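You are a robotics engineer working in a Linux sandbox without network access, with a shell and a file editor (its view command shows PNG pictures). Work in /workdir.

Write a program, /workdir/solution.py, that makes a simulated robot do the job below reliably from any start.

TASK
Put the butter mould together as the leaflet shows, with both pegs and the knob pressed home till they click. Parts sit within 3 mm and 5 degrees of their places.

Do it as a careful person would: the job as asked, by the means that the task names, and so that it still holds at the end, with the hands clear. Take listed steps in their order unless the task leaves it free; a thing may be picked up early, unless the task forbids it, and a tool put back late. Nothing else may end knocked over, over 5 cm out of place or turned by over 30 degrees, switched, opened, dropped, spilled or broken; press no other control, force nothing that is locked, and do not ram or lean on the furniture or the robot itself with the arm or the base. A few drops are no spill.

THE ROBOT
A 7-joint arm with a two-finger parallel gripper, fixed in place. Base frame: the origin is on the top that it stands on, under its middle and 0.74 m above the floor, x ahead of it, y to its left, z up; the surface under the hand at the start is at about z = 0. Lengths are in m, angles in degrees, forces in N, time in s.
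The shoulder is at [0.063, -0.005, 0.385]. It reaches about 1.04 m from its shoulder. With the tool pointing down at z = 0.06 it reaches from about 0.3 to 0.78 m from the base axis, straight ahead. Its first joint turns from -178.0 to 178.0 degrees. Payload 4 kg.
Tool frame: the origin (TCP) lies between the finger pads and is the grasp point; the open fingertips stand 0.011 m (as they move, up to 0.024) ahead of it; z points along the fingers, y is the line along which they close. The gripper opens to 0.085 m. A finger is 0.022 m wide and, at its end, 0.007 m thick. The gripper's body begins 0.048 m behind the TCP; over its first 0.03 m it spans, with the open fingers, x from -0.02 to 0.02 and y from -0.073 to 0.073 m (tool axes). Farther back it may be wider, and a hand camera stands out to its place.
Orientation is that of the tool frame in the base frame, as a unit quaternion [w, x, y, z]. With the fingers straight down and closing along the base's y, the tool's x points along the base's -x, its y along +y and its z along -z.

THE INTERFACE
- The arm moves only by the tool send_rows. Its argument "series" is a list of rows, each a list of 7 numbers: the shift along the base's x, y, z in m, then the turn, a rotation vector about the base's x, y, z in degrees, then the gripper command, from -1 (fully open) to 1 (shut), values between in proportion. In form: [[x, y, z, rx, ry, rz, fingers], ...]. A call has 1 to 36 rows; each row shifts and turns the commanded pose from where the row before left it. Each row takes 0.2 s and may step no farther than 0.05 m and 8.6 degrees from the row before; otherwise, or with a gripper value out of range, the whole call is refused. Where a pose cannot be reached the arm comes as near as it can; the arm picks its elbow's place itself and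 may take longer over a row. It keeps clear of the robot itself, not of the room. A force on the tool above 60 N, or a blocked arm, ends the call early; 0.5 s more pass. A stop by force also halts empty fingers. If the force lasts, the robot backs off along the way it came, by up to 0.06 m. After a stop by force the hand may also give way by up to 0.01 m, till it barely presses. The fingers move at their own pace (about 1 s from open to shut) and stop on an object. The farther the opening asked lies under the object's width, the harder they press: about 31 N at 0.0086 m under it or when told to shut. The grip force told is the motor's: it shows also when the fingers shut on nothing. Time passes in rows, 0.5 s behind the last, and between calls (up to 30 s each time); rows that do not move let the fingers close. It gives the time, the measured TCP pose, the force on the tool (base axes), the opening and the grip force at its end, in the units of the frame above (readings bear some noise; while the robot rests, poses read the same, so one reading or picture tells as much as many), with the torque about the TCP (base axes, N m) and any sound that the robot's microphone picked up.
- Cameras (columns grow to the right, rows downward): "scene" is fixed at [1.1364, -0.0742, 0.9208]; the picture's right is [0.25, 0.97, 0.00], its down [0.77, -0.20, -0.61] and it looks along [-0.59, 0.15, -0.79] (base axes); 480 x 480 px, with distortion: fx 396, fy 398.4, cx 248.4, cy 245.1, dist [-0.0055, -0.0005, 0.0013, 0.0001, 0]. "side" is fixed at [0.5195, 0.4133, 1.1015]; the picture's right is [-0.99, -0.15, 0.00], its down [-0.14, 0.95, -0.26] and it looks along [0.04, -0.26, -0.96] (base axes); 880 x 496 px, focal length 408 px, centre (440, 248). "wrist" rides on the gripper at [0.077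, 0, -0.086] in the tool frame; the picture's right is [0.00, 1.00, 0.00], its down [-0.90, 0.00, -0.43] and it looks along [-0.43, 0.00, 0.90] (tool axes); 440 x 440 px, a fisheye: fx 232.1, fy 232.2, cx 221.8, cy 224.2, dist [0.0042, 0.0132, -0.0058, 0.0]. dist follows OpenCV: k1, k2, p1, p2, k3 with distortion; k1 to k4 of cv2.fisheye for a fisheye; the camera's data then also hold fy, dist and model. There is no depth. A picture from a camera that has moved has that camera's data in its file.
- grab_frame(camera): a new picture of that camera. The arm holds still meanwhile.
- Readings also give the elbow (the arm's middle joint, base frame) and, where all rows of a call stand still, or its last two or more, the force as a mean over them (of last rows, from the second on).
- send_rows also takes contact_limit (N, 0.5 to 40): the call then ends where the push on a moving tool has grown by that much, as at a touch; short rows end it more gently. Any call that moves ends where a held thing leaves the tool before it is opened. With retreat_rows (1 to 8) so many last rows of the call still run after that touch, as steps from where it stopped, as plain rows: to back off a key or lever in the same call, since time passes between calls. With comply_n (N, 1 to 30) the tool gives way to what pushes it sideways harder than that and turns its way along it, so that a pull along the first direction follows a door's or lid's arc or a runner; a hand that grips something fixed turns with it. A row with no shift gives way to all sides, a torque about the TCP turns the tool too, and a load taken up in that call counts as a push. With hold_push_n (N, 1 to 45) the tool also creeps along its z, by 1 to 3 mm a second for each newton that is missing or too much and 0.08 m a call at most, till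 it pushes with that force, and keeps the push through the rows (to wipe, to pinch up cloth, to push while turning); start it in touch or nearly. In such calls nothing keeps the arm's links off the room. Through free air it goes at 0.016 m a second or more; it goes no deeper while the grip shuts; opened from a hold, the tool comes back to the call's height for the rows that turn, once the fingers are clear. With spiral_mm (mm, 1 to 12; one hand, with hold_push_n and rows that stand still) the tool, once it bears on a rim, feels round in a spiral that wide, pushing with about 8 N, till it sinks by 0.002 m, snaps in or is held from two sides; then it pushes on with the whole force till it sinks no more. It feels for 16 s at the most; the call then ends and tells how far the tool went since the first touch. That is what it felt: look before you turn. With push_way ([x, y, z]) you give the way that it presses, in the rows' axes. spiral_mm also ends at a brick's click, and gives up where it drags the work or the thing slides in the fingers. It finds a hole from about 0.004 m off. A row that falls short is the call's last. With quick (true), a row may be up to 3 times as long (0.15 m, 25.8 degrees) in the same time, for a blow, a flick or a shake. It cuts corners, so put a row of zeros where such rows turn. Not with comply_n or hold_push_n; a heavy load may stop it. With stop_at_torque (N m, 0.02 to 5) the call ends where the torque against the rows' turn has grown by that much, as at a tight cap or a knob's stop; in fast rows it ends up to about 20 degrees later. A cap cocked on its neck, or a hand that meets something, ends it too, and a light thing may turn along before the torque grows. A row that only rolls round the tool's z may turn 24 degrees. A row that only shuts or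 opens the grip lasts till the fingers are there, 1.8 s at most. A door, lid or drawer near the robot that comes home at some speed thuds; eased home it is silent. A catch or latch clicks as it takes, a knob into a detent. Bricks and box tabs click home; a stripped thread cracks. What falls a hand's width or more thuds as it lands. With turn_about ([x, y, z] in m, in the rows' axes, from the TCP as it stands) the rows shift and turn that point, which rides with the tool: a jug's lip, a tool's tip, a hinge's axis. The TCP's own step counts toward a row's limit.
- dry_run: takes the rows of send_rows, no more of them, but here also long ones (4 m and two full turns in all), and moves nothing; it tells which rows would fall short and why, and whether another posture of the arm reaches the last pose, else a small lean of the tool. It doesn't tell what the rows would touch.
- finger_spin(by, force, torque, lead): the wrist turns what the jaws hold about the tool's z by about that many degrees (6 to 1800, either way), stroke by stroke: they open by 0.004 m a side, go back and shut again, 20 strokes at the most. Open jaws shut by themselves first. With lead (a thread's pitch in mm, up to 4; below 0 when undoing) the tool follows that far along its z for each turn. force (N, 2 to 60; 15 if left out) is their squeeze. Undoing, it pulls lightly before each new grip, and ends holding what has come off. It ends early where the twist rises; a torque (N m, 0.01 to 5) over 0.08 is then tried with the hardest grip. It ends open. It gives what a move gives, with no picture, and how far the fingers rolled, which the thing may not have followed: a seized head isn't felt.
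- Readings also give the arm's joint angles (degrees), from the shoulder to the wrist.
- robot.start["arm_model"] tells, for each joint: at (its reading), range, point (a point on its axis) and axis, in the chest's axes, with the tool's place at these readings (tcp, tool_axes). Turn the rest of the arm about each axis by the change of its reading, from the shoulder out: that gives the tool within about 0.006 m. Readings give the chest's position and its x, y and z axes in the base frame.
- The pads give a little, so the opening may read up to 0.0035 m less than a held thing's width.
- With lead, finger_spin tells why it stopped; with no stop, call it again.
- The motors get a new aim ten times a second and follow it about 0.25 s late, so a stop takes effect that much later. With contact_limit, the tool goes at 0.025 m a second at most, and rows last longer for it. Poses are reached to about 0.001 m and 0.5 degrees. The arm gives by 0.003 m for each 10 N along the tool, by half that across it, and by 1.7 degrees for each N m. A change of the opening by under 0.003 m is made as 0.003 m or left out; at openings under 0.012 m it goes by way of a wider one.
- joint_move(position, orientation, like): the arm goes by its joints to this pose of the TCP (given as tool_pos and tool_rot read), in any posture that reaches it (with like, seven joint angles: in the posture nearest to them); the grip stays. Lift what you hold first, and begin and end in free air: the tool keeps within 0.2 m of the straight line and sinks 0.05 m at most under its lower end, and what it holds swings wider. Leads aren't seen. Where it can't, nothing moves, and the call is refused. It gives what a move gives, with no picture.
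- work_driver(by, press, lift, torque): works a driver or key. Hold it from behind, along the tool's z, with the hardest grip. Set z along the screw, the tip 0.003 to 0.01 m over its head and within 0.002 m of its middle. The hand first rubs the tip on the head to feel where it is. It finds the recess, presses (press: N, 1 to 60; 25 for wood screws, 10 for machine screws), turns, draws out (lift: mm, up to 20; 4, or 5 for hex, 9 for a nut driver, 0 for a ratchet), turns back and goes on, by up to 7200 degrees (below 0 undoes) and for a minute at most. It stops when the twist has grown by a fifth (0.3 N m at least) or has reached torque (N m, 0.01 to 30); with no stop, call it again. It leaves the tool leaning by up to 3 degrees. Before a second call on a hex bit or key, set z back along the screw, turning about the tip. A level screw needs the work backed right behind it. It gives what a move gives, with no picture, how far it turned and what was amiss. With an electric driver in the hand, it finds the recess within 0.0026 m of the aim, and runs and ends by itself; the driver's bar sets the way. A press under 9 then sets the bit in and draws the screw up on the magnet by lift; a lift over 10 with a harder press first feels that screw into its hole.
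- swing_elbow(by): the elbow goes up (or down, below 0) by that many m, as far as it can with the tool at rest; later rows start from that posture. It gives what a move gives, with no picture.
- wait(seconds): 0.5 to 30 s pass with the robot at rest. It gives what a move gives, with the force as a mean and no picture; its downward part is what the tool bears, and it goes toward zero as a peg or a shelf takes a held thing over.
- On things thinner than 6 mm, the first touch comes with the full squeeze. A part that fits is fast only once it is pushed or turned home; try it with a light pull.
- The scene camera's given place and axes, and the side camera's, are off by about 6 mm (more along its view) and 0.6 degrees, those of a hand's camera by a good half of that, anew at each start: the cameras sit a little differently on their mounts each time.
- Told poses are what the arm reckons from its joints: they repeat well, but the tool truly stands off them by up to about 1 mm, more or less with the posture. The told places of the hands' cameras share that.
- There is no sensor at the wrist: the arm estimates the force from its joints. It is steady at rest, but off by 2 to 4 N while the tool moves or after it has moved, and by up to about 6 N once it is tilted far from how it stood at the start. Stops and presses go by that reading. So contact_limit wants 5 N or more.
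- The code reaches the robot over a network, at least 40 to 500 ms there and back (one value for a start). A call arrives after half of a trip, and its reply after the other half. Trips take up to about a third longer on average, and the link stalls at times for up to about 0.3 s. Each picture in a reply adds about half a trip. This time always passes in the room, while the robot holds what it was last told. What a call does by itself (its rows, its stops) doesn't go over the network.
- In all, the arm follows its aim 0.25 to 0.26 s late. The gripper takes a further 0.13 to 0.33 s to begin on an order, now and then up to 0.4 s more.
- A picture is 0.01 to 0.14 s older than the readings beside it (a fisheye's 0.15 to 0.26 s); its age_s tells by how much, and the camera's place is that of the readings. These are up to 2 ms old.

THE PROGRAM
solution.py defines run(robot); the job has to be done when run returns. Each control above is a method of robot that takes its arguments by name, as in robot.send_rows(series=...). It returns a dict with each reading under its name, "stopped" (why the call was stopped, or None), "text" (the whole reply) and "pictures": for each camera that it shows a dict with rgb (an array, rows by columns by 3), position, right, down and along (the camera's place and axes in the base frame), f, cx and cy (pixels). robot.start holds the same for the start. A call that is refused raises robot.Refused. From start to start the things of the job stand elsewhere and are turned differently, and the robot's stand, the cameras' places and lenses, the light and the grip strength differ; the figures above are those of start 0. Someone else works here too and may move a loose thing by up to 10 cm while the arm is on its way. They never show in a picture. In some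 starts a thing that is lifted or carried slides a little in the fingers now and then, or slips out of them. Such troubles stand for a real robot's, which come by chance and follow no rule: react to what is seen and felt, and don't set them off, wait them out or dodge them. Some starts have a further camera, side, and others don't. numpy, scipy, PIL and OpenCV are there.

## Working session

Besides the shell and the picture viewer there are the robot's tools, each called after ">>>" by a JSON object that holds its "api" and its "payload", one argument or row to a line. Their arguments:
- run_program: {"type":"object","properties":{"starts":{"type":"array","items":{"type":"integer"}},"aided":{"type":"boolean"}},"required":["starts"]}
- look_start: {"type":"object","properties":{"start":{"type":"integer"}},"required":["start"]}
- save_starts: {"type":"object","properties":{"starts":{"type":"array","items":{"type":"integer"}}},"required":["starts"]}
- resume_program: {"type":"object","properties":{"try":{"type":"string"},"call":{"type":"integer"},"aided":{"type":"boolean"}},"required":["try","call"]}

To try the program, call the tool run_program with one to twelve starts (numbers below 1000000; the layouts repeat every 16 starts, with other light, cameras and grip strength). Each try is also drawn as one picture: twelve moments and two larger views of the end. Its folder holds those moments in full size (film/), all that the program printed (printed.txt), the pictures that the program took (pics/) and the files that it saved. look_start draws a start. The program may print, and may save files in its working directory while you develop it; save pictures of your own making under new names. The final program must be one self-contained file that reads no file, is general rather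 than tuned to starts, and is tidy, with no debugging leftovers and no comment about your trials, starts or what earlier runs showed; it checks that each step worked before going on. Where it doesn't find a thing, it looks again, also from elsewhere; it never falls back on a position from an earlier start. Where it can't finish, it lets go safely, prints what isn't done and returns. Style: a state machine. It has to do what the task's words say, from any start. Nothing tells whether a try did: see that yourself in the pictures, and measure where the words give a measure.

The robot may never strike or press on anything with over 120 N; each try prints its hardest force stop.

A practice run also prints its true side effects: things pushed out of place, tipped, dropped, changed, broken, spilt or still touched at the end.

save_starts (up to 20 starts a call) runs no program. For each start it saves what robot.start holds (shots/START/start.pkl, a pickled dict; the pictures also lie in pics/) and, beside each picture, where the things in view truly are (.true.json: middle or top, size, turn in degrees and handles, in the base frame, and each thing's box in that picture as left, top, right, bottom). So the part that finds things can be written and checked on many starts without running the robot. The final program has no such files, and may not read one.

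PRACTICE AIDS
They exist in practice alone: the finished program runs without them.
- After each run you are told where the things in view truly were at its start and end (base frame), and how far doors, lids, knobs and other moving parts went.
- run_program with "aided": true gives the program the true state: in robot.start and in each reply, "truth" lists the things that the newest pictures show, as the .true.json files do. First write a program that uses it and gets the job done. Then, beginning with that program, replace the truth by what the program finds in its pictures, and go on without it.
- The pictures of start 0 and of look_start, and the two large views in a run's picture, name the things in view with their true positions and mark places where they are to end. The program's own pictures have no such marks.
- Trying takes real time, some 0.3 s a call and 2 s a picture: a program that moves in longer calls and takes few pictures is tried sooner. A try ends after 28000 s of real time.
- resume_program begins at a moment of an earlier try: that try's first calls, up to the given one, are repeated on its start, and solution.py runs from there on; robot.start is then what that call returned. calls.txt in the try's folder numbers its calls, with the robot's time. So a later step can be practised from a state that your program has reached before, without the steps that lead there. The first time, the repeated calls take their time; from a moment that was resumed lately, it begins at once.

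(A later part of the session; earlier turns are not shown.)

```bash
cd /workdir; mkdir -p v; python3 - <<'E'
import numpy as np,cv2
ims=[cv2.imread(f'shots/{s}/pics/000_scene.png') for s in range(16)]
for k in range(2):
    a=ims[8*k:8*k+8]
    cv2.imwrite(f'v/scene{k}.jpg',np.vstack([np.hstack(a[:4]),np.hstack(a[4:])]))
ims=[cv2.imread(f'shots/{s}/pics/000_wrist.png') for s in range(16)]
for k in range(2):
    a=ims[8*k:8*k+8]
    cv2.imwrite(f'v/wrist{k}.jpg',np.vstack([np.hstack(a[:4]),np.hstack(a[4:])]))
E
```

```text
(no output)
```

View /workdir/v/scene0.jpg

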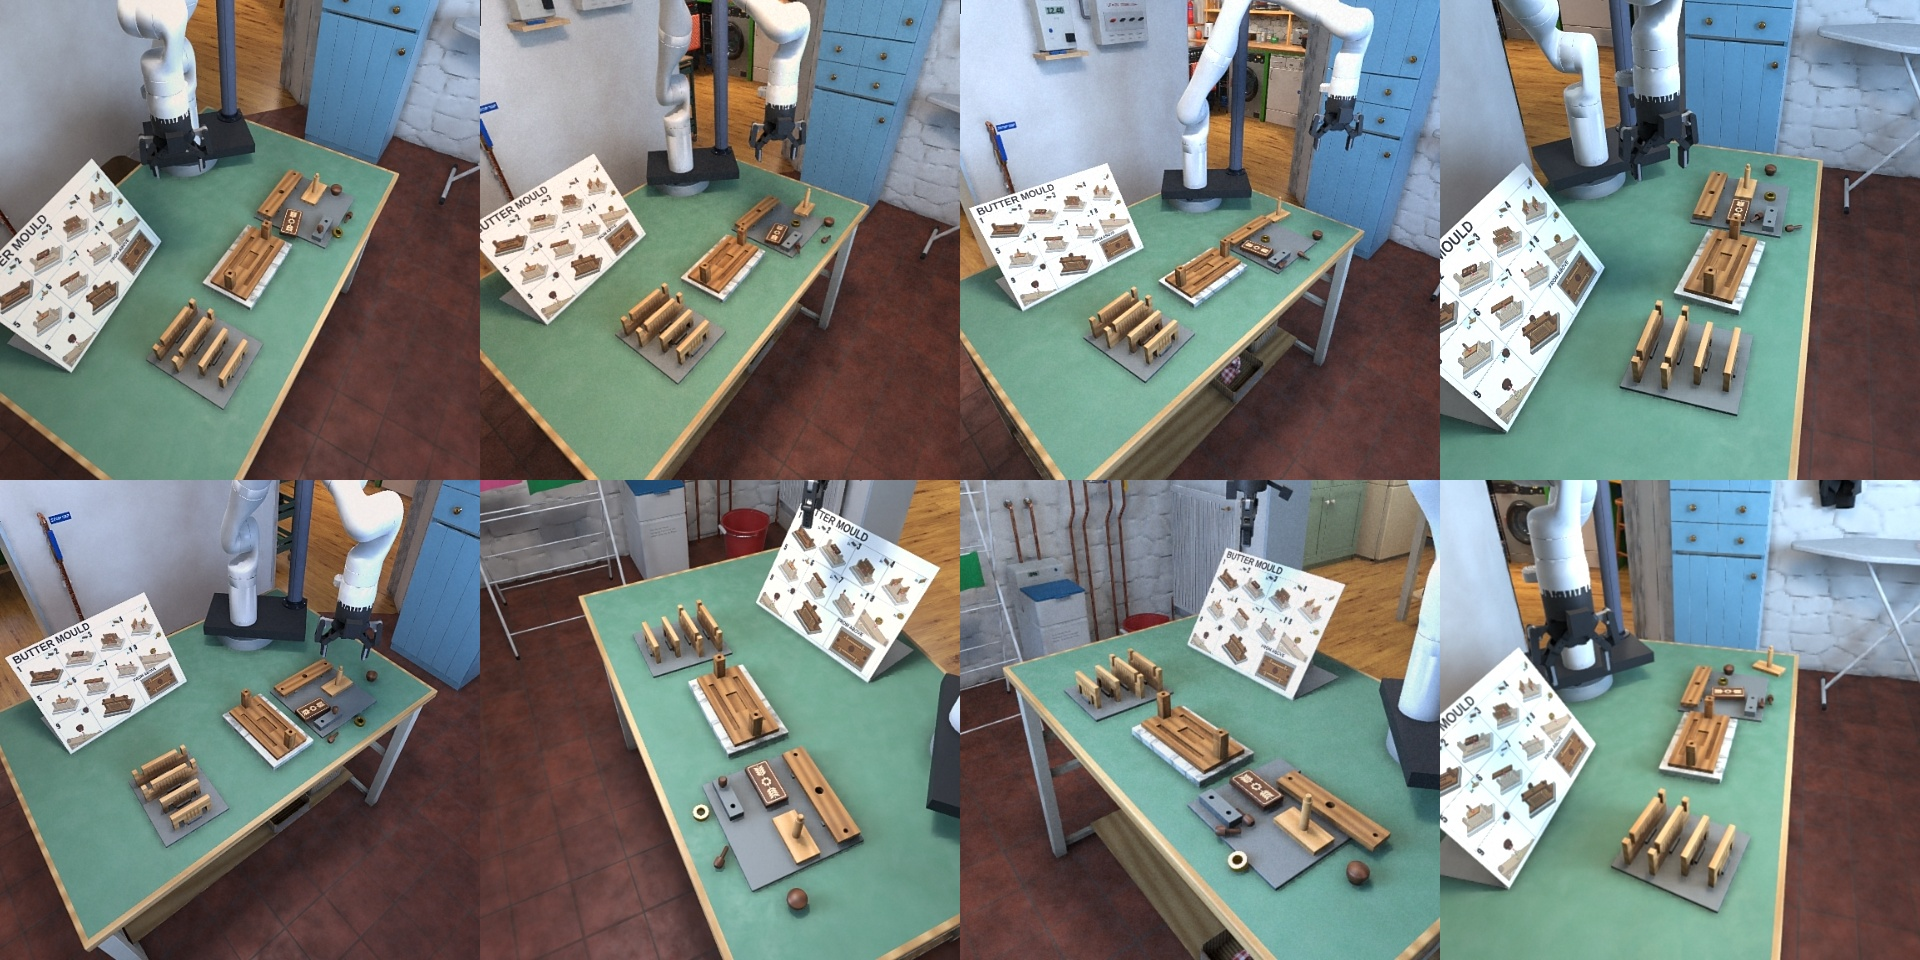

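View /workdir/v/wrist0.jpg

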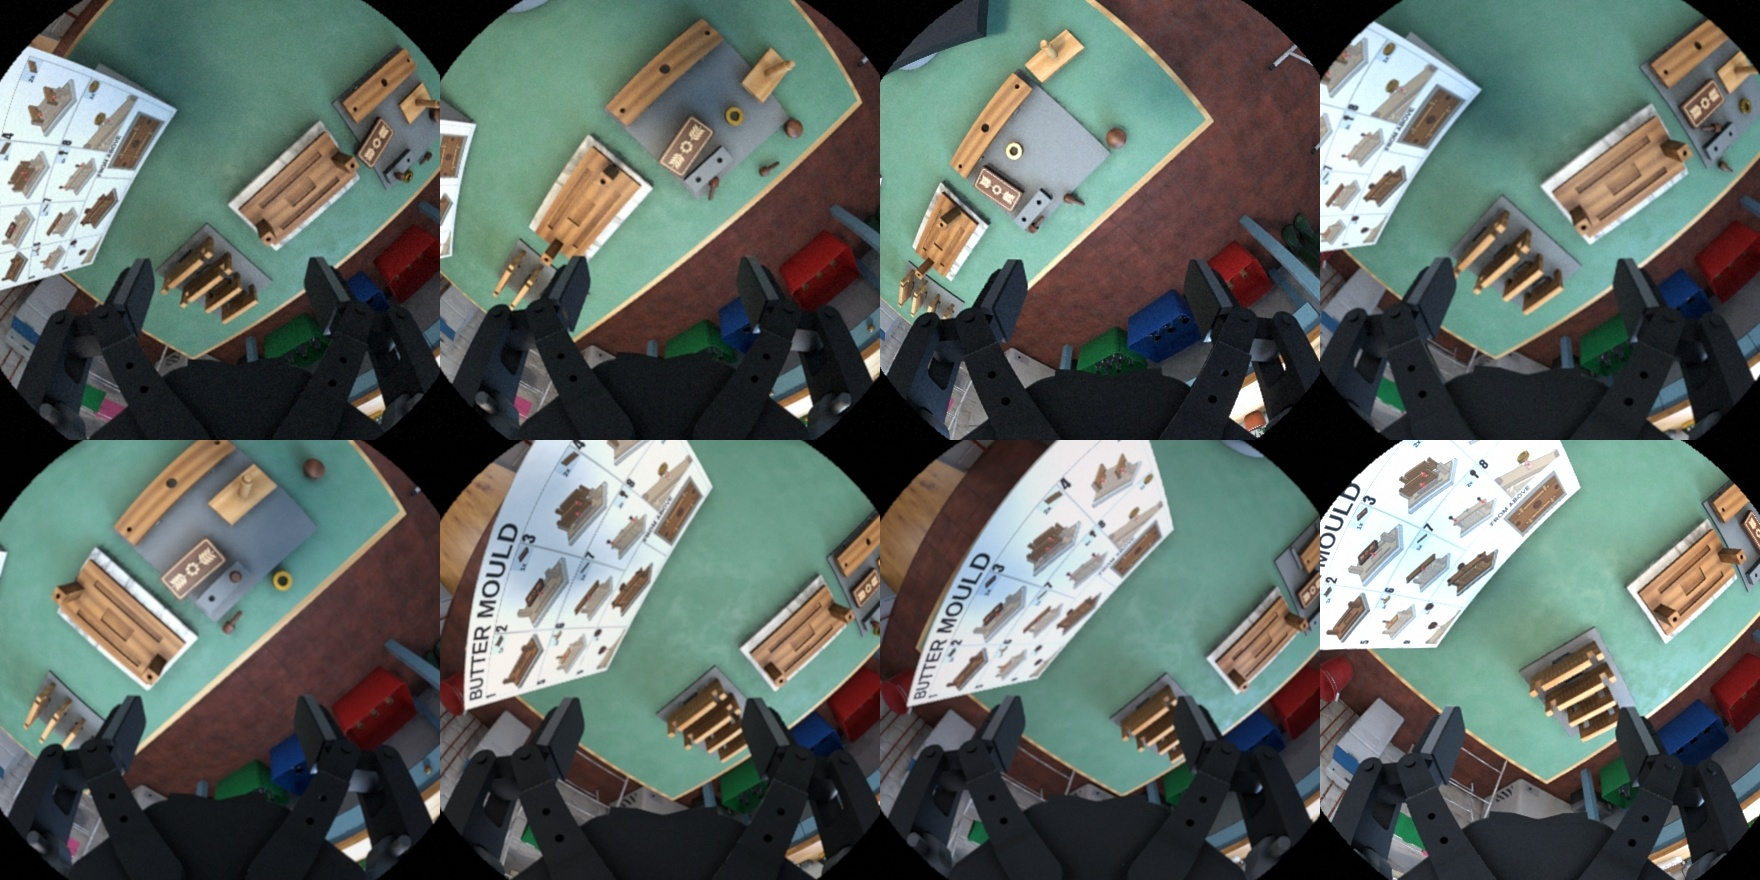

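```bash
cd /workdir; cat > explib.py <<'E'
import numpy as np, cv2, pickle, json
from scipy.spatial.transform import Rotation as Rot
def quat2R(q): return Rot.from_quat([q[1],q[2],q[3],q[0]]).as_matrix()
def R2quat(R):
    q=Rot.from_matrix(R).as_quat(); return [float(q[3]),float(q[0]),float(q[1]),float(q[2])]
def Rz(a): return Rot.from_euler('z',a,degrees=True).as_matrix()
DOWN=np.diag([-1.,1,-1])
CAMP=np.array([0.077,0,-0.086]); CAMR=np.array([[0,1,0],[-0.9026,0,-0.4305],[-0.4305,0,0.9026]]).T
def tool_for_cam(pos,along,down):
    along=np.array(along,float);along/=np.linalg.norm(along)
    down=np.array(down,float);down-=along*(down@along);down/=np.linalg.norm(down)
    right=np.cross(down,along)
    Rc=np.c_[right,down,along]
    R=Rc@CAMR.T
    R=Rot.from_matrix(R).as_matrix()
    return np.array(pos)-R@CAMP,R
class Arm:
    def __init__(s,robot):
        s.r=robot; s.last=robot.start; s.g=-1; s.shots=[]
        s.p=np.array(s.last['tool_pos']); s.R=quat2R(s.last['tool_rot'])
    def go(s,p,R=None,g=None,step=0.04,**kw):
        p=np.array(p,float); R=s.R if R is None else R
        if g is not None: s.g=g
        rv=Rot.from_matrix(R@s.R.T).as_rotvec(degrees=True); d=p-s.p
        n=int(max(1,np.ceil(np.linalg.norm(d)/step),np.ceil(np.linalg.norm(rv)/8)))
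        row=[*map(float,d/n),*map(float,rv/n),float(s.g)]
        while n>0:
            k=min(n,36); s.last=s.r.send_rows(series=[row]*k,**kw); n-=k
        s.p=p; s.R=R
        print('go',p.round(4),'->',s.last['tool_pos'],s.last['stopped'],s.last['contact_force'],s.last['joint angles'],s.last['gripper_width'])
        return s.last
    def shot(s,name,cam='wrist'):
        r=s.r.grab_frame(camera=cam); p=r['pictures'][cam]
        s.shots.append((name,p,s.last['tool_pos'],s.last['tool_rot'],r.get('truth')))
        return p
    def save(s): pickle.dump(s.shots,open('shots.pkl','wb'))
E
cat > exp1.py <<'E'
def run(robot):
    a=Arm(robot)
    T={t['name']:t for t in robot.start['truth']}
    print(robot.start['truth'])
    L=T['leaflet']; c=np.array(L['centre']); y=np.radians(L['yaw'])
    u=np.array([np.cos(y),np.sin(y),0]); n=np.array([np.sin(y),-np.cos(y),0])
    t=np.radians(30); N=n*np.cos(t)+np.array([0,0,1])*np.sin(t); up=-n*np.sin(t)+np.array([0,0,1])*np.cos(t)
    c=c+n*0.02
    r=a.go([0.5,-0.05,0.42]); print(r['text']); print(r.keys(), r['pictures'].keys())
    for v in (0.07,-0.02):
      for k in ((-0.13,0,0.13) if v>0 else (0.13,0,-0.13)):
        tgt=c+u*k+up*v
        al=-(n*np.cos(np.radians(52))+np.array([0,0,1])*np.sin(np.radians(52)))
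        p,R=tool_for_cam(tgt-al*0.17,al,-n)
        a.go(p,R); a.shot('leaf')
    a.save()
E
cat explib.py exp1.py > solution.py
```

```text
(no output)
```

>>> {"api": "look_start", "payload": {
  "start": 5
}}

```text
time_s: 0.0
tool_pos: [0.4935, -0.2282, 0.3539]
tool_rot: [0.0, 0.0, 1.0, 0.0]
contact_force: [0.0, 0.0, 0.0]
torque: [0.0, 0.0, 0.0]
gripper_width: 0.0851
grasp_force: 0.0
joint angles: [-11.8, 27.8, 25.6, 81.7, -12.2, 73.2, -141.7]
elbow: [0.2531, -0.0468, 0.7561]
chest position: [0.0001, 0.0, 0.3848]
chest axes: [[1.0, 0.0, 0.0], [0.0, 1.0, 0.0], [0.0, 0.0, 1.0]]
pictures: runs/002_start5/pics/000_scene.png, runs/002_start5/pics/000_wrist.png, runs/002_start5/pics/000_side.png
```

>>> {"api": "run_program", "payload": {
  "starts": [0],
  "aided": true
}}

```text
start 0: the program ran to its end; ended at 14 s after 13 calls; force stops 0; side effects: none; picture: runs/003_start0/film.png
truly, at the start (base frame, m): butter mould base middle [0.516, 0.092, 0.045], turned 135.0 degrees; long side middle [0.676, -0.13, 0.04], turned 134.0 degrees; short end middle [0.753, -0.055, 0.037], turned 134.0 degrees; long side middle [0.714, -0.093, 0.04], turned 134.0 degrees; short end middle [0.792, -0.017, 0.037], turned 134.0 degrees; carved block middle [0.407, 0.252, 0.018], turned -30.0 degrees; plunger middle [0.299, 0.366, 0.052], turned 135.0 degrees; yoke middle [0.281, 0.26, 0.022], turned 135.0 degrees; stop collar middle [0.471, 0.376, 0.011], turned -61.0 degrees; yoke peg middle [0.467, 0.318, 0.031], turned 135.0 degrees; yoke peg middle [0.422, 0.432, 0.009], turned -47.0 degrees; plunger knob middle [0.311, 0.436, 0.023], turned -40.0 degrees; leaflet middle [0.479, -0.338, 0.133], turned 143.0 degrees; slotted board middle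 [0.734, -0.074, 0.009], turned 134.0 degrees
truly, at the end (base frame, m): butter mould base middle [0.516, 0.092, 0.045], turned 135.0 degrees; long side middle [0.676, -0.13, 0.04], turned 134.0 degrees; short end middle [0.753, -0.055, 0.037], turned 134.0 degrees; long side middle [0.714, -0.093, 0.04], turned 134.0 degrees; short end middle [0.792, -0.017, 0.037], turned 134.0 degrees; carved block middle [0.407, 0.252, 0.018], turned -30.0 degrees; plunger middle [0.299, 0.366, 0.052], turned 135.0 degrees; yoke middle [0.281, 0.26, 0.022], turned 135.0 degrees; stop collar middle [0.471, 0.376, 0.011], turned -61.0 degrees; yoke peg middle [0.467, 0.318, 0.031], turned 135.0 degrees; yoke peg middle [0.422, 0.432, 0.009], turned -47.0 degrees; plunger knob middle [0.311, 0.436, 0.023], turned -40.0 degrees; leaflet middle [0.479, -0.338, 0.133], turned 143.0 degrees; slotted board middle [0.734, -0.074, 0.009], turned 134.0 degrees
16, 0.028]}, {'name': 'stop collar', 'centre': [0.471, 0.376, 0.011], 'size': [0.032, 0.032, 0.012], 'yaw': -61.0, 'tilt': 21, 'foot_top_z': [-0.002, 0.024]}, {'name': 'yoke peg', 'centre': [0.467, 0.318, 0.031], 'size': [0.018, 0.018, 0.045], 'yaw': 135.0, 'tilt': 0, 'foot_top_z': [0.008, 0.053]}, {'name': 'yoke peg', 'centre': [0.422, 0.432, 0.009], 'size': [0.018, 0.018, 0.045], 'yaw': -47.0, 'tilt': 90, 'foot_top_z': [0.0, 0.018]}, {'name': 'plunger knob', 'centre': [0.311, 0.436, 0.023], 'size': [0.036, 0.036, 0.029], 'yaw': -40.0, 'tilt': 0, 'foot_top_z': [0.008, 0.037]}, {'name': 'leaflet', 'centre': [0.479, -0.338, 0.133], 'size': [0.42, 0.193, 0.265], 'yaw': 143.0, 'tilt': 0, 'foot_top_z': [0.0, 0.265]}, {'name': 'slotted board', 'centre': [0.734, -0.074, 0.009], 'size': [0.18, 0.22, 0.018], 'yaw': 134.0, 'tilt': 0, 'foot_top_z':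 [0.0, 0.018]}]
go [ 0.5  -0.05  0.42] -> [0.5001, -0.05, 0.4196] None [0.1, 0.0, -0.3] [27.6, 22.9, 51.6, 82.8, -17.9, 82.8, -155.9] 0.0852
time_s: 1.3
tool_pos: [0.5001, -0.05, 0.4196]
tool_rot: [0.0, -0.001, 1.0, -0.001]
contact_force: [0.1, 0.0, -0.3]
torque: [-0.03, 0.14, -0.06]
gripper_width: 0.0852
grasp_force: 0.0
joint angles: [27.6, 22.9, 51.6, 82.8, -17.9, 82.8, -155.9]
elbow: [0.213, 0.0712, 0.77]
joints allow a turn about the tool's z of: [50.0, -360.0]
chest position: [0.0001, -0.0, 0.3846]
chest axes: [[1.0, 0.0, 0.0], [0.0, 1.0, 0.0], [0.0, 0.0, 1.0]]
dict_keys(['stopped', 'text', 'time_s', 'tool_pos', 'tool_rot', 'contact_force', 'torque', 'gripper_width', 'grasp_force', 'joint angles', 'elbow', "joints allow a turn about the tool's z of", 'chest position', 'chest axes', 'truth', 'pictures']) dict_keys([])
go [ 0.5803 -0.4195  0.2603] -> [0.5443, -0.2551, 0.3309] None [-1.8, 0.4, -0.2] [7.4, 78.8, 123.7, 75.7, -82.3, 117.4, -175.1] 0.0852
go [ 0.4765 -0.3413  0.2603] -> [0.4393, -0.1769, 0.331] None [-0.5, 0.1, 0.2] [25.8, 70.0, 119.3, 102.0, -61.2, 104.1, -162.6] 0.0852
go [ 0.3727 -0.2631  0.2603] -> [0.3356, -0.0978, 0.3312] None [-0.6, 0.4, -0.4] [40.1, 68.5, 131.7, 121.0, -47.9, 101.8, -153.0] 0.0852
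go [ 0.3998 -0.2271  0.1823] -> [0.3626, -0.0624, 0.2528] None [-2.5, 0.6, -0.5] [44.1, 79.8, 124.6, 125.9, -58.6, 102.3, -159.1] 0.0852
go [ 0.5036 -0.3054  0.1823] -> [0.4672, -0.141, 0.2529] None [-2.6, 1.2, -0.3] [30.5, 78.1, 113.2, 105.5, -68.7, 100.9, -168.9] 0.0852
go [ 0.6074 -0.3836  0.1823] -> [0.5416, -0.1965, 0.2526] None [-0.2, 0.3, 0.0] [16.0, 88.3, 123.2, 87.9, -85.3, 115.8, -175.6] 0.0852
```

View /workdir/runs/002_start5/pics/000_scene.png

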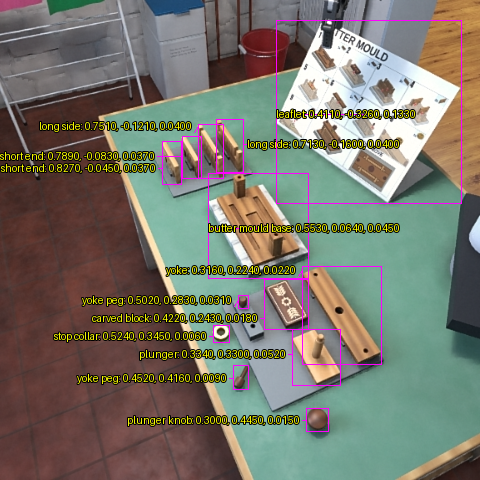

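```bash
cd /workdir; ls runs/003_start0 runs/003_start0/*/; cat runs/003_start0/calls.txt; python3 - <<'E'
import cv2,glob,numpy as np
f=sorted(glob.glob('runs/003_start0/pics/*wrist.png'))[-6:]
a=[cv2.resize(cv2.imread(x),None,fx=1.4,fy=1.4,interpolation=cv2.INTER_CUBIC) for x in f]
cv2.imwrite('v/a.jpg',np.vstack([np.hstack(a[:3]),np.hstack(a[3:])]))
E
```

```text
runs/003_start0:
calls.txt
film
film.png
pics
printed.txt
shots.pkl
solution.py

runs/003_start0/film/:
00_0s.png
01_0s.png
02_6s.png
03_6s.png
04_6s.png
05_6s.png
06_11s.png
07_11s.png
08_11s.png
09_11s.png
10_14s.png
11_14s.png

runs/003_start0/pics/:
000_scene.json
000_scene.png
000_side.json
000_side.png
000_wrist.json
000_wrist.png
003_wrist.json
003_wrist.png
006_wrist.json
006_wrist.png
008_wrist.json
008_wrist.png
010_wrist.json
010_wrist.png
013_wrist.json
013_wrist.png
015_wrist.json
015_wrist.png
1 1.3 s send_rows
2 4.1 s send_rows
3 4.3 s grab_frame
4 6.0 s send_rows
5 6.2 s grab_frame
6 7.9 s send_rows
7 8.1 s grab_frame
8 9.5 s send_rows
9 9.7 s grab_frame
10 11.4 s send_rows
11 11.6 s grab_frame
12 13.2 s send_rows
13 13.4 s grab_frame
```

View /workdir/v/a.jpg

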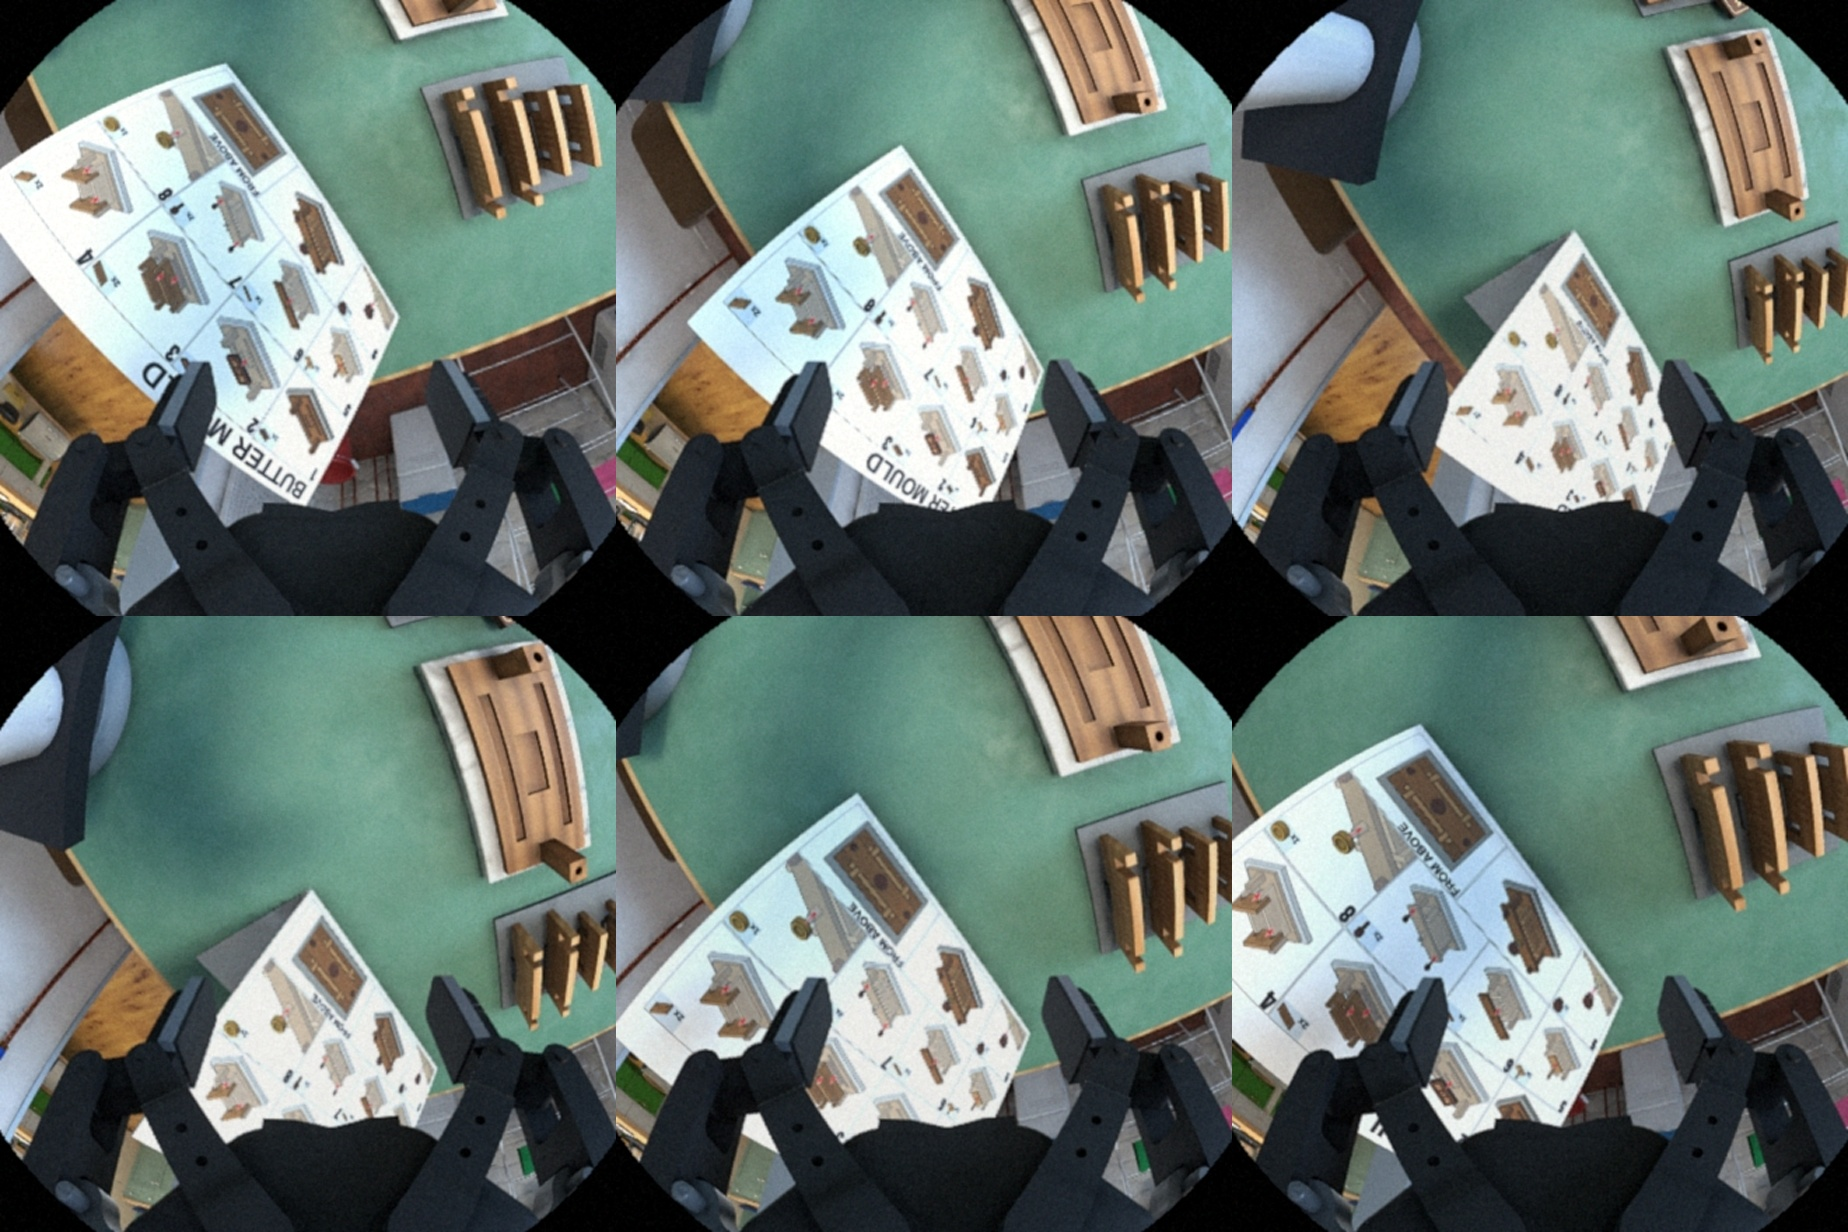

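```bash
cd /workdir; cat > exp1.py <<'E'
def run(robot):
    a=Arm(robot)
    T={t['name']:t for t in robot.start['truth']}
    L=T['leaflet']; c=np.array(L['centre']); y=np.radians(L['yaw'])
    u=np.array([np.cos(y),np.sin(y),0]); n=np.array([np.sin(y),-np.cos(y),0])
    t=np.radians(28); N=n*np.cos(t)+np.array([0,0,1])*np.sin(t); up=-n*np.sin(t)+np.array([0,0,1])*np.cos(t)
    c=c+n*0.025
    r=a.go([0.5,-0.05,0.40],Rz(120)@DOWN)
    r=a.go([0.5,-0.1,0.35],Rz(230)@DOWN)
    for j,v in enumerate((0.075,-0.005,-0.085)):
      ks=(-0.15,-0.05,0.05,0.15)
      for k in (ks if j%2==0 else ks[::-1]):
        tgt=c+u*k+up*v
        e=np.radians(42)
        al=-(n*np.cos(e)+np.array([0,0,1])*np.sin(e))
        p,R=tool_for_cam(tgt-al*0.155,al,-n)
        a.go(p,R); a.shot('leaf')
    a.save()
E
cat explib.py exp1.py > solution.py
```

```text
(no output)
```

>>> {"api": "run_program", "payload": {
  "starts": [0],
  "aided": true
}}

```text
start 0: the program ran to its end; ended at 31 s after 26 calls; force stops 0; side effects: none; picture: runs/004_start0/film.png
truly, at the start (base frame, m): butter mould base middle [0.516, 0.092, 0.045], turned 135.0 degrees; long side middle [0.676, -0.13, 0.04], turned 134.0 degrees; short end middle [0.753, -0.055, 0.037], turned 134.0 degrees; long side middle [0.714, -0.093, 0.04], turned 134.0 degrees; short end middle [0.792, -0.017, 0.037], turned 134.0 degrees; carved block middle [0.407, 0.252, 0.018], turned -30.0 degrees; plunger middle [0.299, 0.366, 0.052], turned 135.0 degrees; yoke middle [0.281, 0.26, 0.022], turned 135.0 degrees; stop collar middle [0.471, 0.376, 0.011], turned -61.0 degrees; yoke peg middle [0.467, 0.318, 0.031], turned 135.0 degrees; yoke peg middle [0.422, 0.432, 0.009], turned -47.0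 degrees; plunger knob middle [0.311, 0.436, 0.023], turned -40.0 degrees; leaflet middle [0.479, -0.338, 0.133], turned 143.0 degrees; slotted board middle [0.734, -0.074, 0.009], turned 134.0 degrees
truly, at the end (base frame, m): butter mould base middle [0.516, 0.092, 0.045], turned 135.0 degrees; long side middle [0.676, -0.13, 0.04], turned 134.0 degrees; short end middle [0.753, -0.055, 0.037], turned 134.0 degrees; long side middle [0.714, -0.093, 0.04], turned 134.0 degrees; short end middle [0.792, -0.017, 0.037], turned 134.0 degrees; carved block middle [0.407, 0.252, 0.018], turned -30.0 degrees; plunger middle [0.299, 0.366, 0.052], turned 135.0 degrees; yoke middle [0.281, 0.26, 0.022], turned 135.0 degrees; stop collar middle [0.471, 0.376, 0.011], turned -61.0 degrees; yoke peg middle [0.467, 0.318, 0.031], turned 135.0 degrees; yoke peg middle [0.422, 0.432, 0.009], turned -47.0 degrees; plunger knob middle [0.311, 0.436, 0.023], turned -40.0 degrees; leaflet middle [0.479, -0.338, 0.133], turned 143.0 degrees; slotted board middle [0.734, -0.074, 0.009], turned 134.0 degrees
go [ 0.5  -0.05  0.4 ] -> [0.5008, -0.0503, 0.4008] None [-0.3, 0.7, -1.1] [10.6, 19.6, 24.4, 84.9, -8.0, 77.2, -45.7] 0.0852
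go [ 0.5  -0.1   0.35] -> [0.5004, -0.1005, 0.3497] None [-1.2, 0.4, 1.0] [-11.4, 22.1, 2.4, 89.5, -1.0, 68.3, 64.0] 0.0852
go [ 0.5994 -0.4275  0.253 ] -> [0.5992, -0.4281, 0.2535] None [-2.6, -0.1, 1.9] [-26.3, 65.5, 12.1, 28.0, 11.2, 89.4, 83.9] 0.0852
go [ 0.5195 -0.3674  0.253 ] -> [0.5197, -0.3675, 0.2526] None [-2.1, -0.3, 0.4] [-21.3, 47.8, 12.5, 67.1, 14.1, 69.3, 77.6] 0.0852
go [ 0.4396 -0.3072  0.253 ] -> [0.4395, -0.307, 0.2529] None [-1.6, 1.2, -0.1] [-16.1, 36.0, 14.7, 91.2, 16.1, 58.2, 72.3] 0.0852
go [ 0.3598 -0.247   0.253 ] -> [0.3598, -0.2469, 0.253] None [-1.1, -0.3, -1.4] [-10.9, 25.9, 15.8, 110.5, 19.8, 50.8, 65.0] 0.0852
go [ 0.3824 -0.217   0.1823] -> [0.3831, -0.2177, 0.1817] None [-2.1, 0.8, -1.5] [-7.0, 35.3, 14.9, 112.0, 19.6, 42.5, 57.1] 0.0852
go [ 0.4622 -0.2772  0.1823] -> [0.4624, -0.2778, 0.1835] None [-4.2, 0.1, -2.7] [-12.8, 43.3, 13.8, 92.6, 15.9, 51.7, 65.7] 0.0852
go [ 0.5421 -0.3374  0.1823] -> [0.5416, -0.3378, 0.183] None [-2.3, -0.1, -0.1] [-18.2, 53.8, 11.9, 68.4, 13.8, 64.1, 71.9] 0.0852
go [ 0.622  -0.3975  0.1823] -> [0.6214, -0.3988, 0.1821] None [-1.0, 0.5, 0.5] [-23.3, 70.0, 10.9, 31.3, 11.9, 83.5, 78.5] 0.0852
go [ 0.6446 -0.3675  0.1117] -> [0.6452, -0.3685, 0.1115] None [-3.7, 0.9, -0.5] [-20.4, 76.5, 10.7, 29.4, 11.6, 80.2, 73.8] 0.0852
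go [ 0.5647 -0.3074  0.1117] -> [0.5651, -0.3078, 0.1126] None [-1.5, -2.5, -0.4] [-15.1, 60.7, 11.3, 67.7, 13.7, 59.2, 66.4] 0.0852
go [ 0.4848 -0.2472  0.1117] -> [0.4852, -0.2482, 0.1114] None [-2.9, 0.7, -0.4] [-9.0, 51.9, 13.8, 91.4, 14.5, 46.1, 60.4] 0.0852
go [ 0.405  -0.187   0.1117] -> [0.4056, -0.1875, 0.1118] None [-0.6, 0.3, -1.9] [-1.7, 45.3, 16.0, 111.1, 16.6, 34.8, 52.5] 0.0852
```

```bash
cd /workdir; cat > tools.py <<'E'
import numpy as np, cv2, pickle
def project(cam,P):
    P=np.asarray(P,float)-cam['position']
    x=P@cam['right'];y=P@cam['down'];z=P@cam['along']
    fx=cam['f'];fy=cam.get('fy',fx);d=cam.get('dist')
    if cam.get('model')=='fisheye':
        r=np.hypot(x,y);th=np.arctan2(r,z);t2=th*th
        s=th*(1+t2*(d[0]+t2*(d[1]+t2*(d[2]+t2*d[3]))))/np.maximum(r,1e-12)
        return np.stack([cam['cx']+fx*x*s,cam['cy']+fy*y*s],-1)
    x=x/z;y=y/z
    if d is not None:
        r2=x*x+y*y;k=1+r2*(d[0]+r2*(d[1]+r2*d[4]))
        x,y=x*k+2*d[2]*x*y+d[3]*(r2+2*x*x),y*k+d[2]*(r2+2*y*y)+2*d[3]*x*y
    return np.stack([cam['cx']+fx*x,cam['cy']+fy*y],-1)
def plane(cam,o,u,v,w,h,res):
    a=(np.arange(int(w/res))+.5)*res-w/2;b=(np.arange(int(h/res))+.5)*res-h/2
    P=np.asarray(o)+a[None,:,None]*np.asarray(u)+b[:,None,None]*np.asarray(v)
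    q=project(cam,P).astype(np.float32)
    return cv2.remap(np.ascontiguousarray(cam['rgb'][...,::-1]),q[...,0],q[...,1],cv2.INTER_CUBIC)
E
python3 - <<'E'
from tools import *
S=pickle.load(open('runs/004_start0/shots.pkl','rb'))
y=np.radians(143);u=np.array([np.cos(y),np.sin(y),0]); n=np.array([np.sin(y),-np.cos(y),0])
t=np.radians(28);up=-n*np.sin(t)+np.array([0,0,1])*np.cos(t)
ims=[]
for s in S:
    c=s[1]; o=c['position']+c['along']*0.155
    ims.append(plane(c,o+up*-0.02,u,-up,0.15,0.13,0.00025))
cv2.imwrite('v/a.jpg',np.vstack([np.hstack(ims[0:2]),np.hstack(ims[2:4])]))
cv2.imwrite('v/b.jpg',np.vstack([np.hstack(ims[7:5:-1]),np.hstack(ims[5:3:-1])]))
cv2.imwrite('v/c.jpg',np.vstack([np.hstack(ims[8:10]),np.hstack(ims[10:12])]))
E
```

```text
(no output)
```

View /workdir/v/a.jpg

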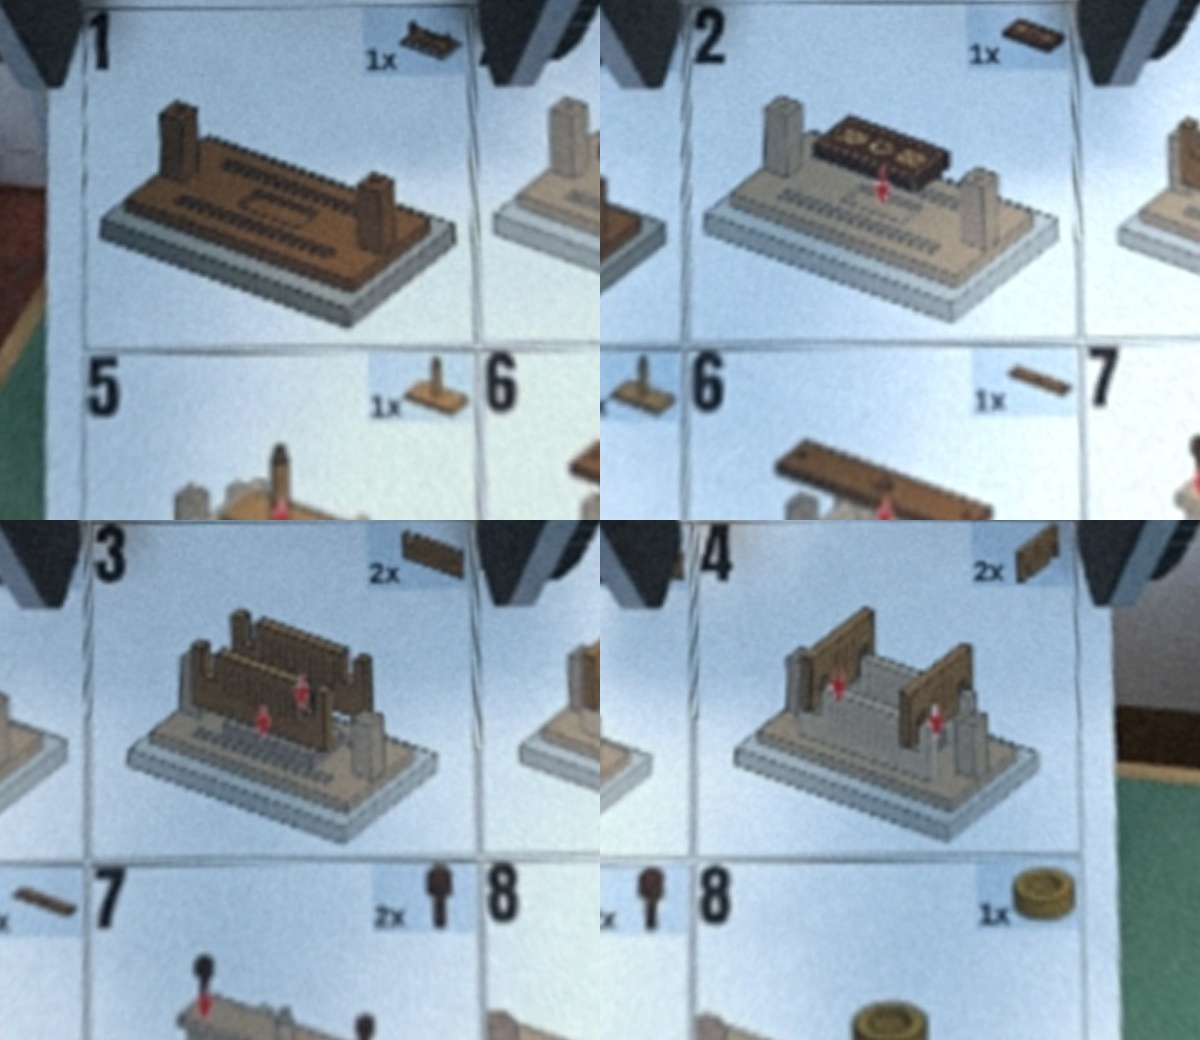

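View /workdir/v/b.jpg

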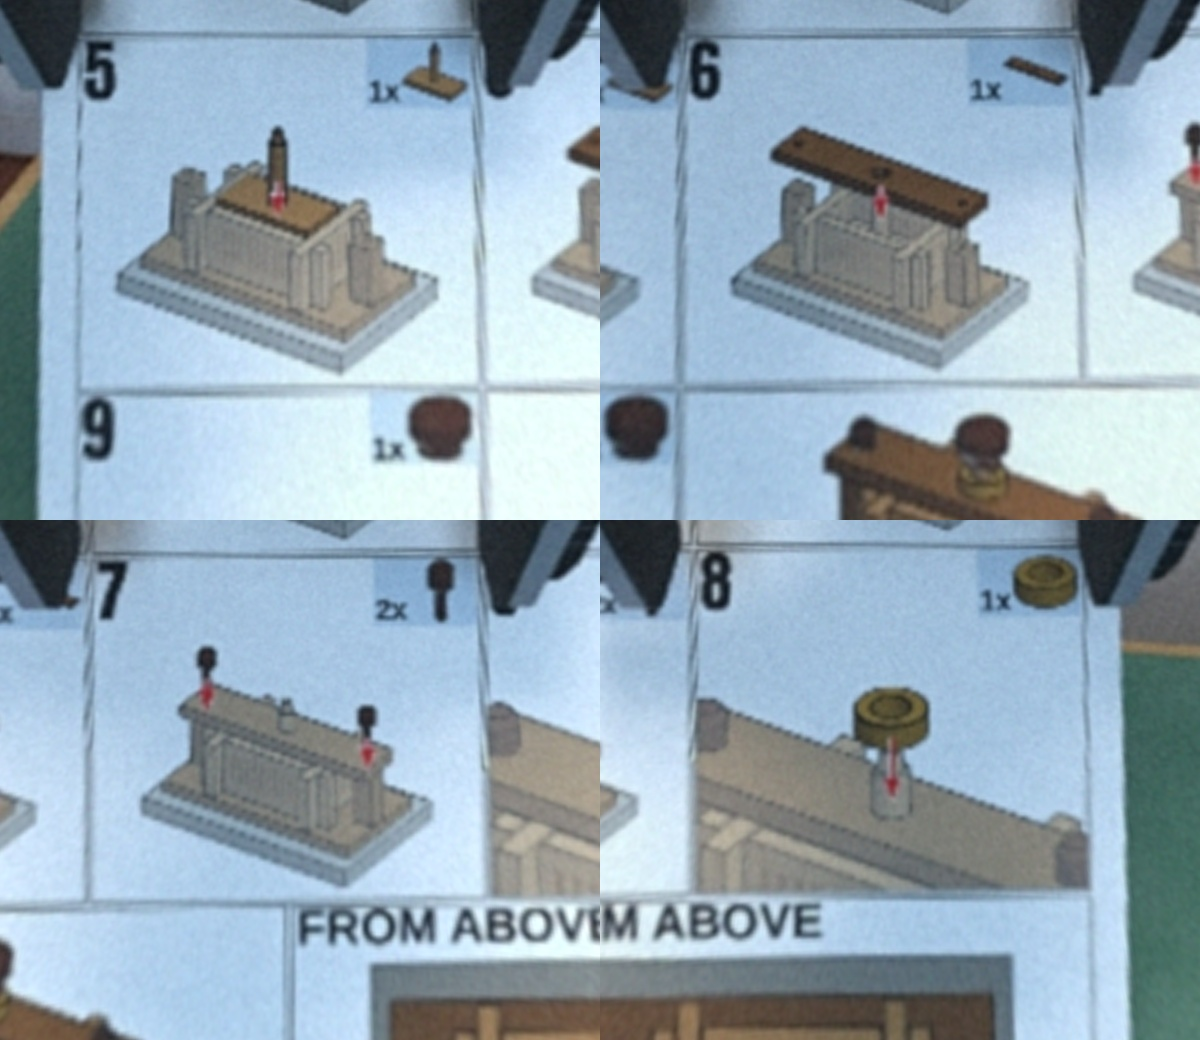

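View /workdir/v/c.jpg

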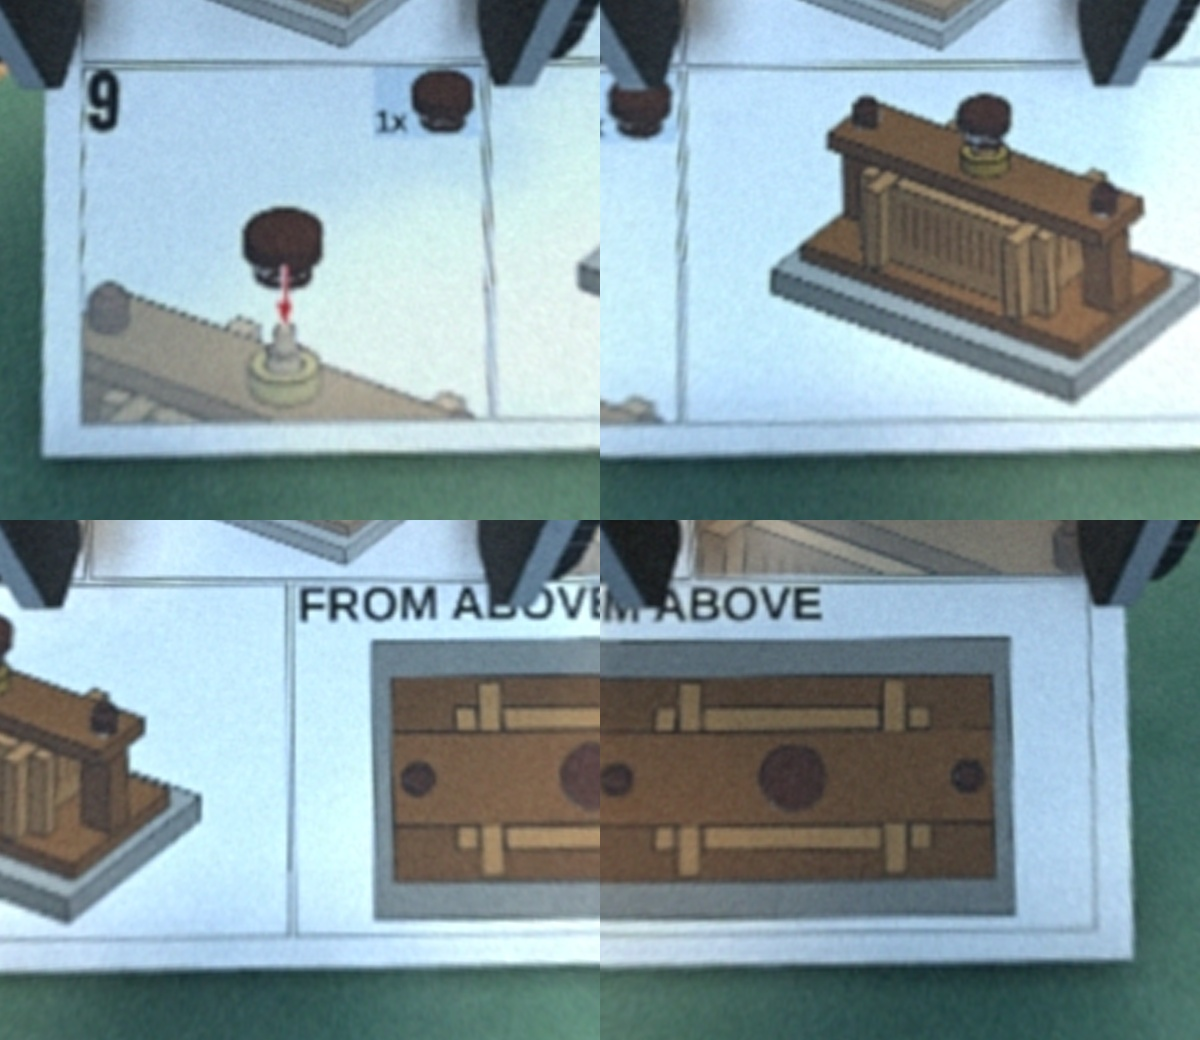

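```bash
cd /workdir; cat >> explib.py <<'E'
    def look(s,name,tgt,yaw,el,d,lift=None):
        # camera looks toward heading yaw, el degrees below horizontal
        e=np.radians(el); h=np.array([np.cos(np.radians(yaw)),np.sin(np.radians(yaw)),0])
        al=h*np.cos(e)-np.array([0,0,1])*np.sin(e)
        dn=h*np.sin(e)+np.array([0,0,1])*np.cos(e)
        p,R=tool_for_cam(np.array(tgt)-al*d,al,dn)
        if lift:
            s.go([s.p[0],s.p[1],max(lift,s.p[2])]); 
            y0=getattr(s,'yaw',0); n=int(abs(yaw-y0)//100)+1; p0=s.p.copy()
            for i in range(1,n+1): s.go(p0+(np.array([p[0],p[1],max(lift,p[2])])-p0)*i/n,Rz(y0+(yaw-y0)*i/n)@DOWN)
        s.yaw=yaw
        s.go(p,R); s.go(p,R); return s.shot(name)
E
cat > exp1.py <<'E'
def run(robot):
    a=Arm(robot)
    B=np.array([0.516,0.092,0.03]); W=np.array([0.734,-0.074,0.04])
    for yaw in (45,135,225):
        a.look('base',B,yaw,89,0.22,0.25)
        a.look('base',B,yaw,64,0.20)
        a.look('base',B,yaw,40,0.20)
    a.look('walls',W,224,64,0.2,0.25)
    a.look('walls',W,134,64,0.2,0.25)
    a.look('walls',W,134,89,0.2)
    a.look('walls',W,44,89,0.2,0.25)
    a.look('walls',W,44,64,0.2)
    a.look('walls',[0.676,-0.13,0.04],44,35,0.17)
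    a.look('walls',W,-40,45,0.2,0.25)
    P=[0.36,0.33,0.02]
    for yaw in (45,135,225):
        a.look('parts',P,yaw,89,0.25,0.25)
        a.look('block',[0.407,0.252,0.02],yaw,55,0.16)
        a.look('peg',[0.46,0.37,0.02],yaw,55,0.16)
        a.look('plunger',[0.3,0.39,0.05],yaw,55,0.19,0.2)
        a.look('yoke',[0.281,0.26,0.02],yaw,55,0.2,0.2)
    a.save()
E
cat explib.py exp1.py > solution.py
```

```text
(no output)
```

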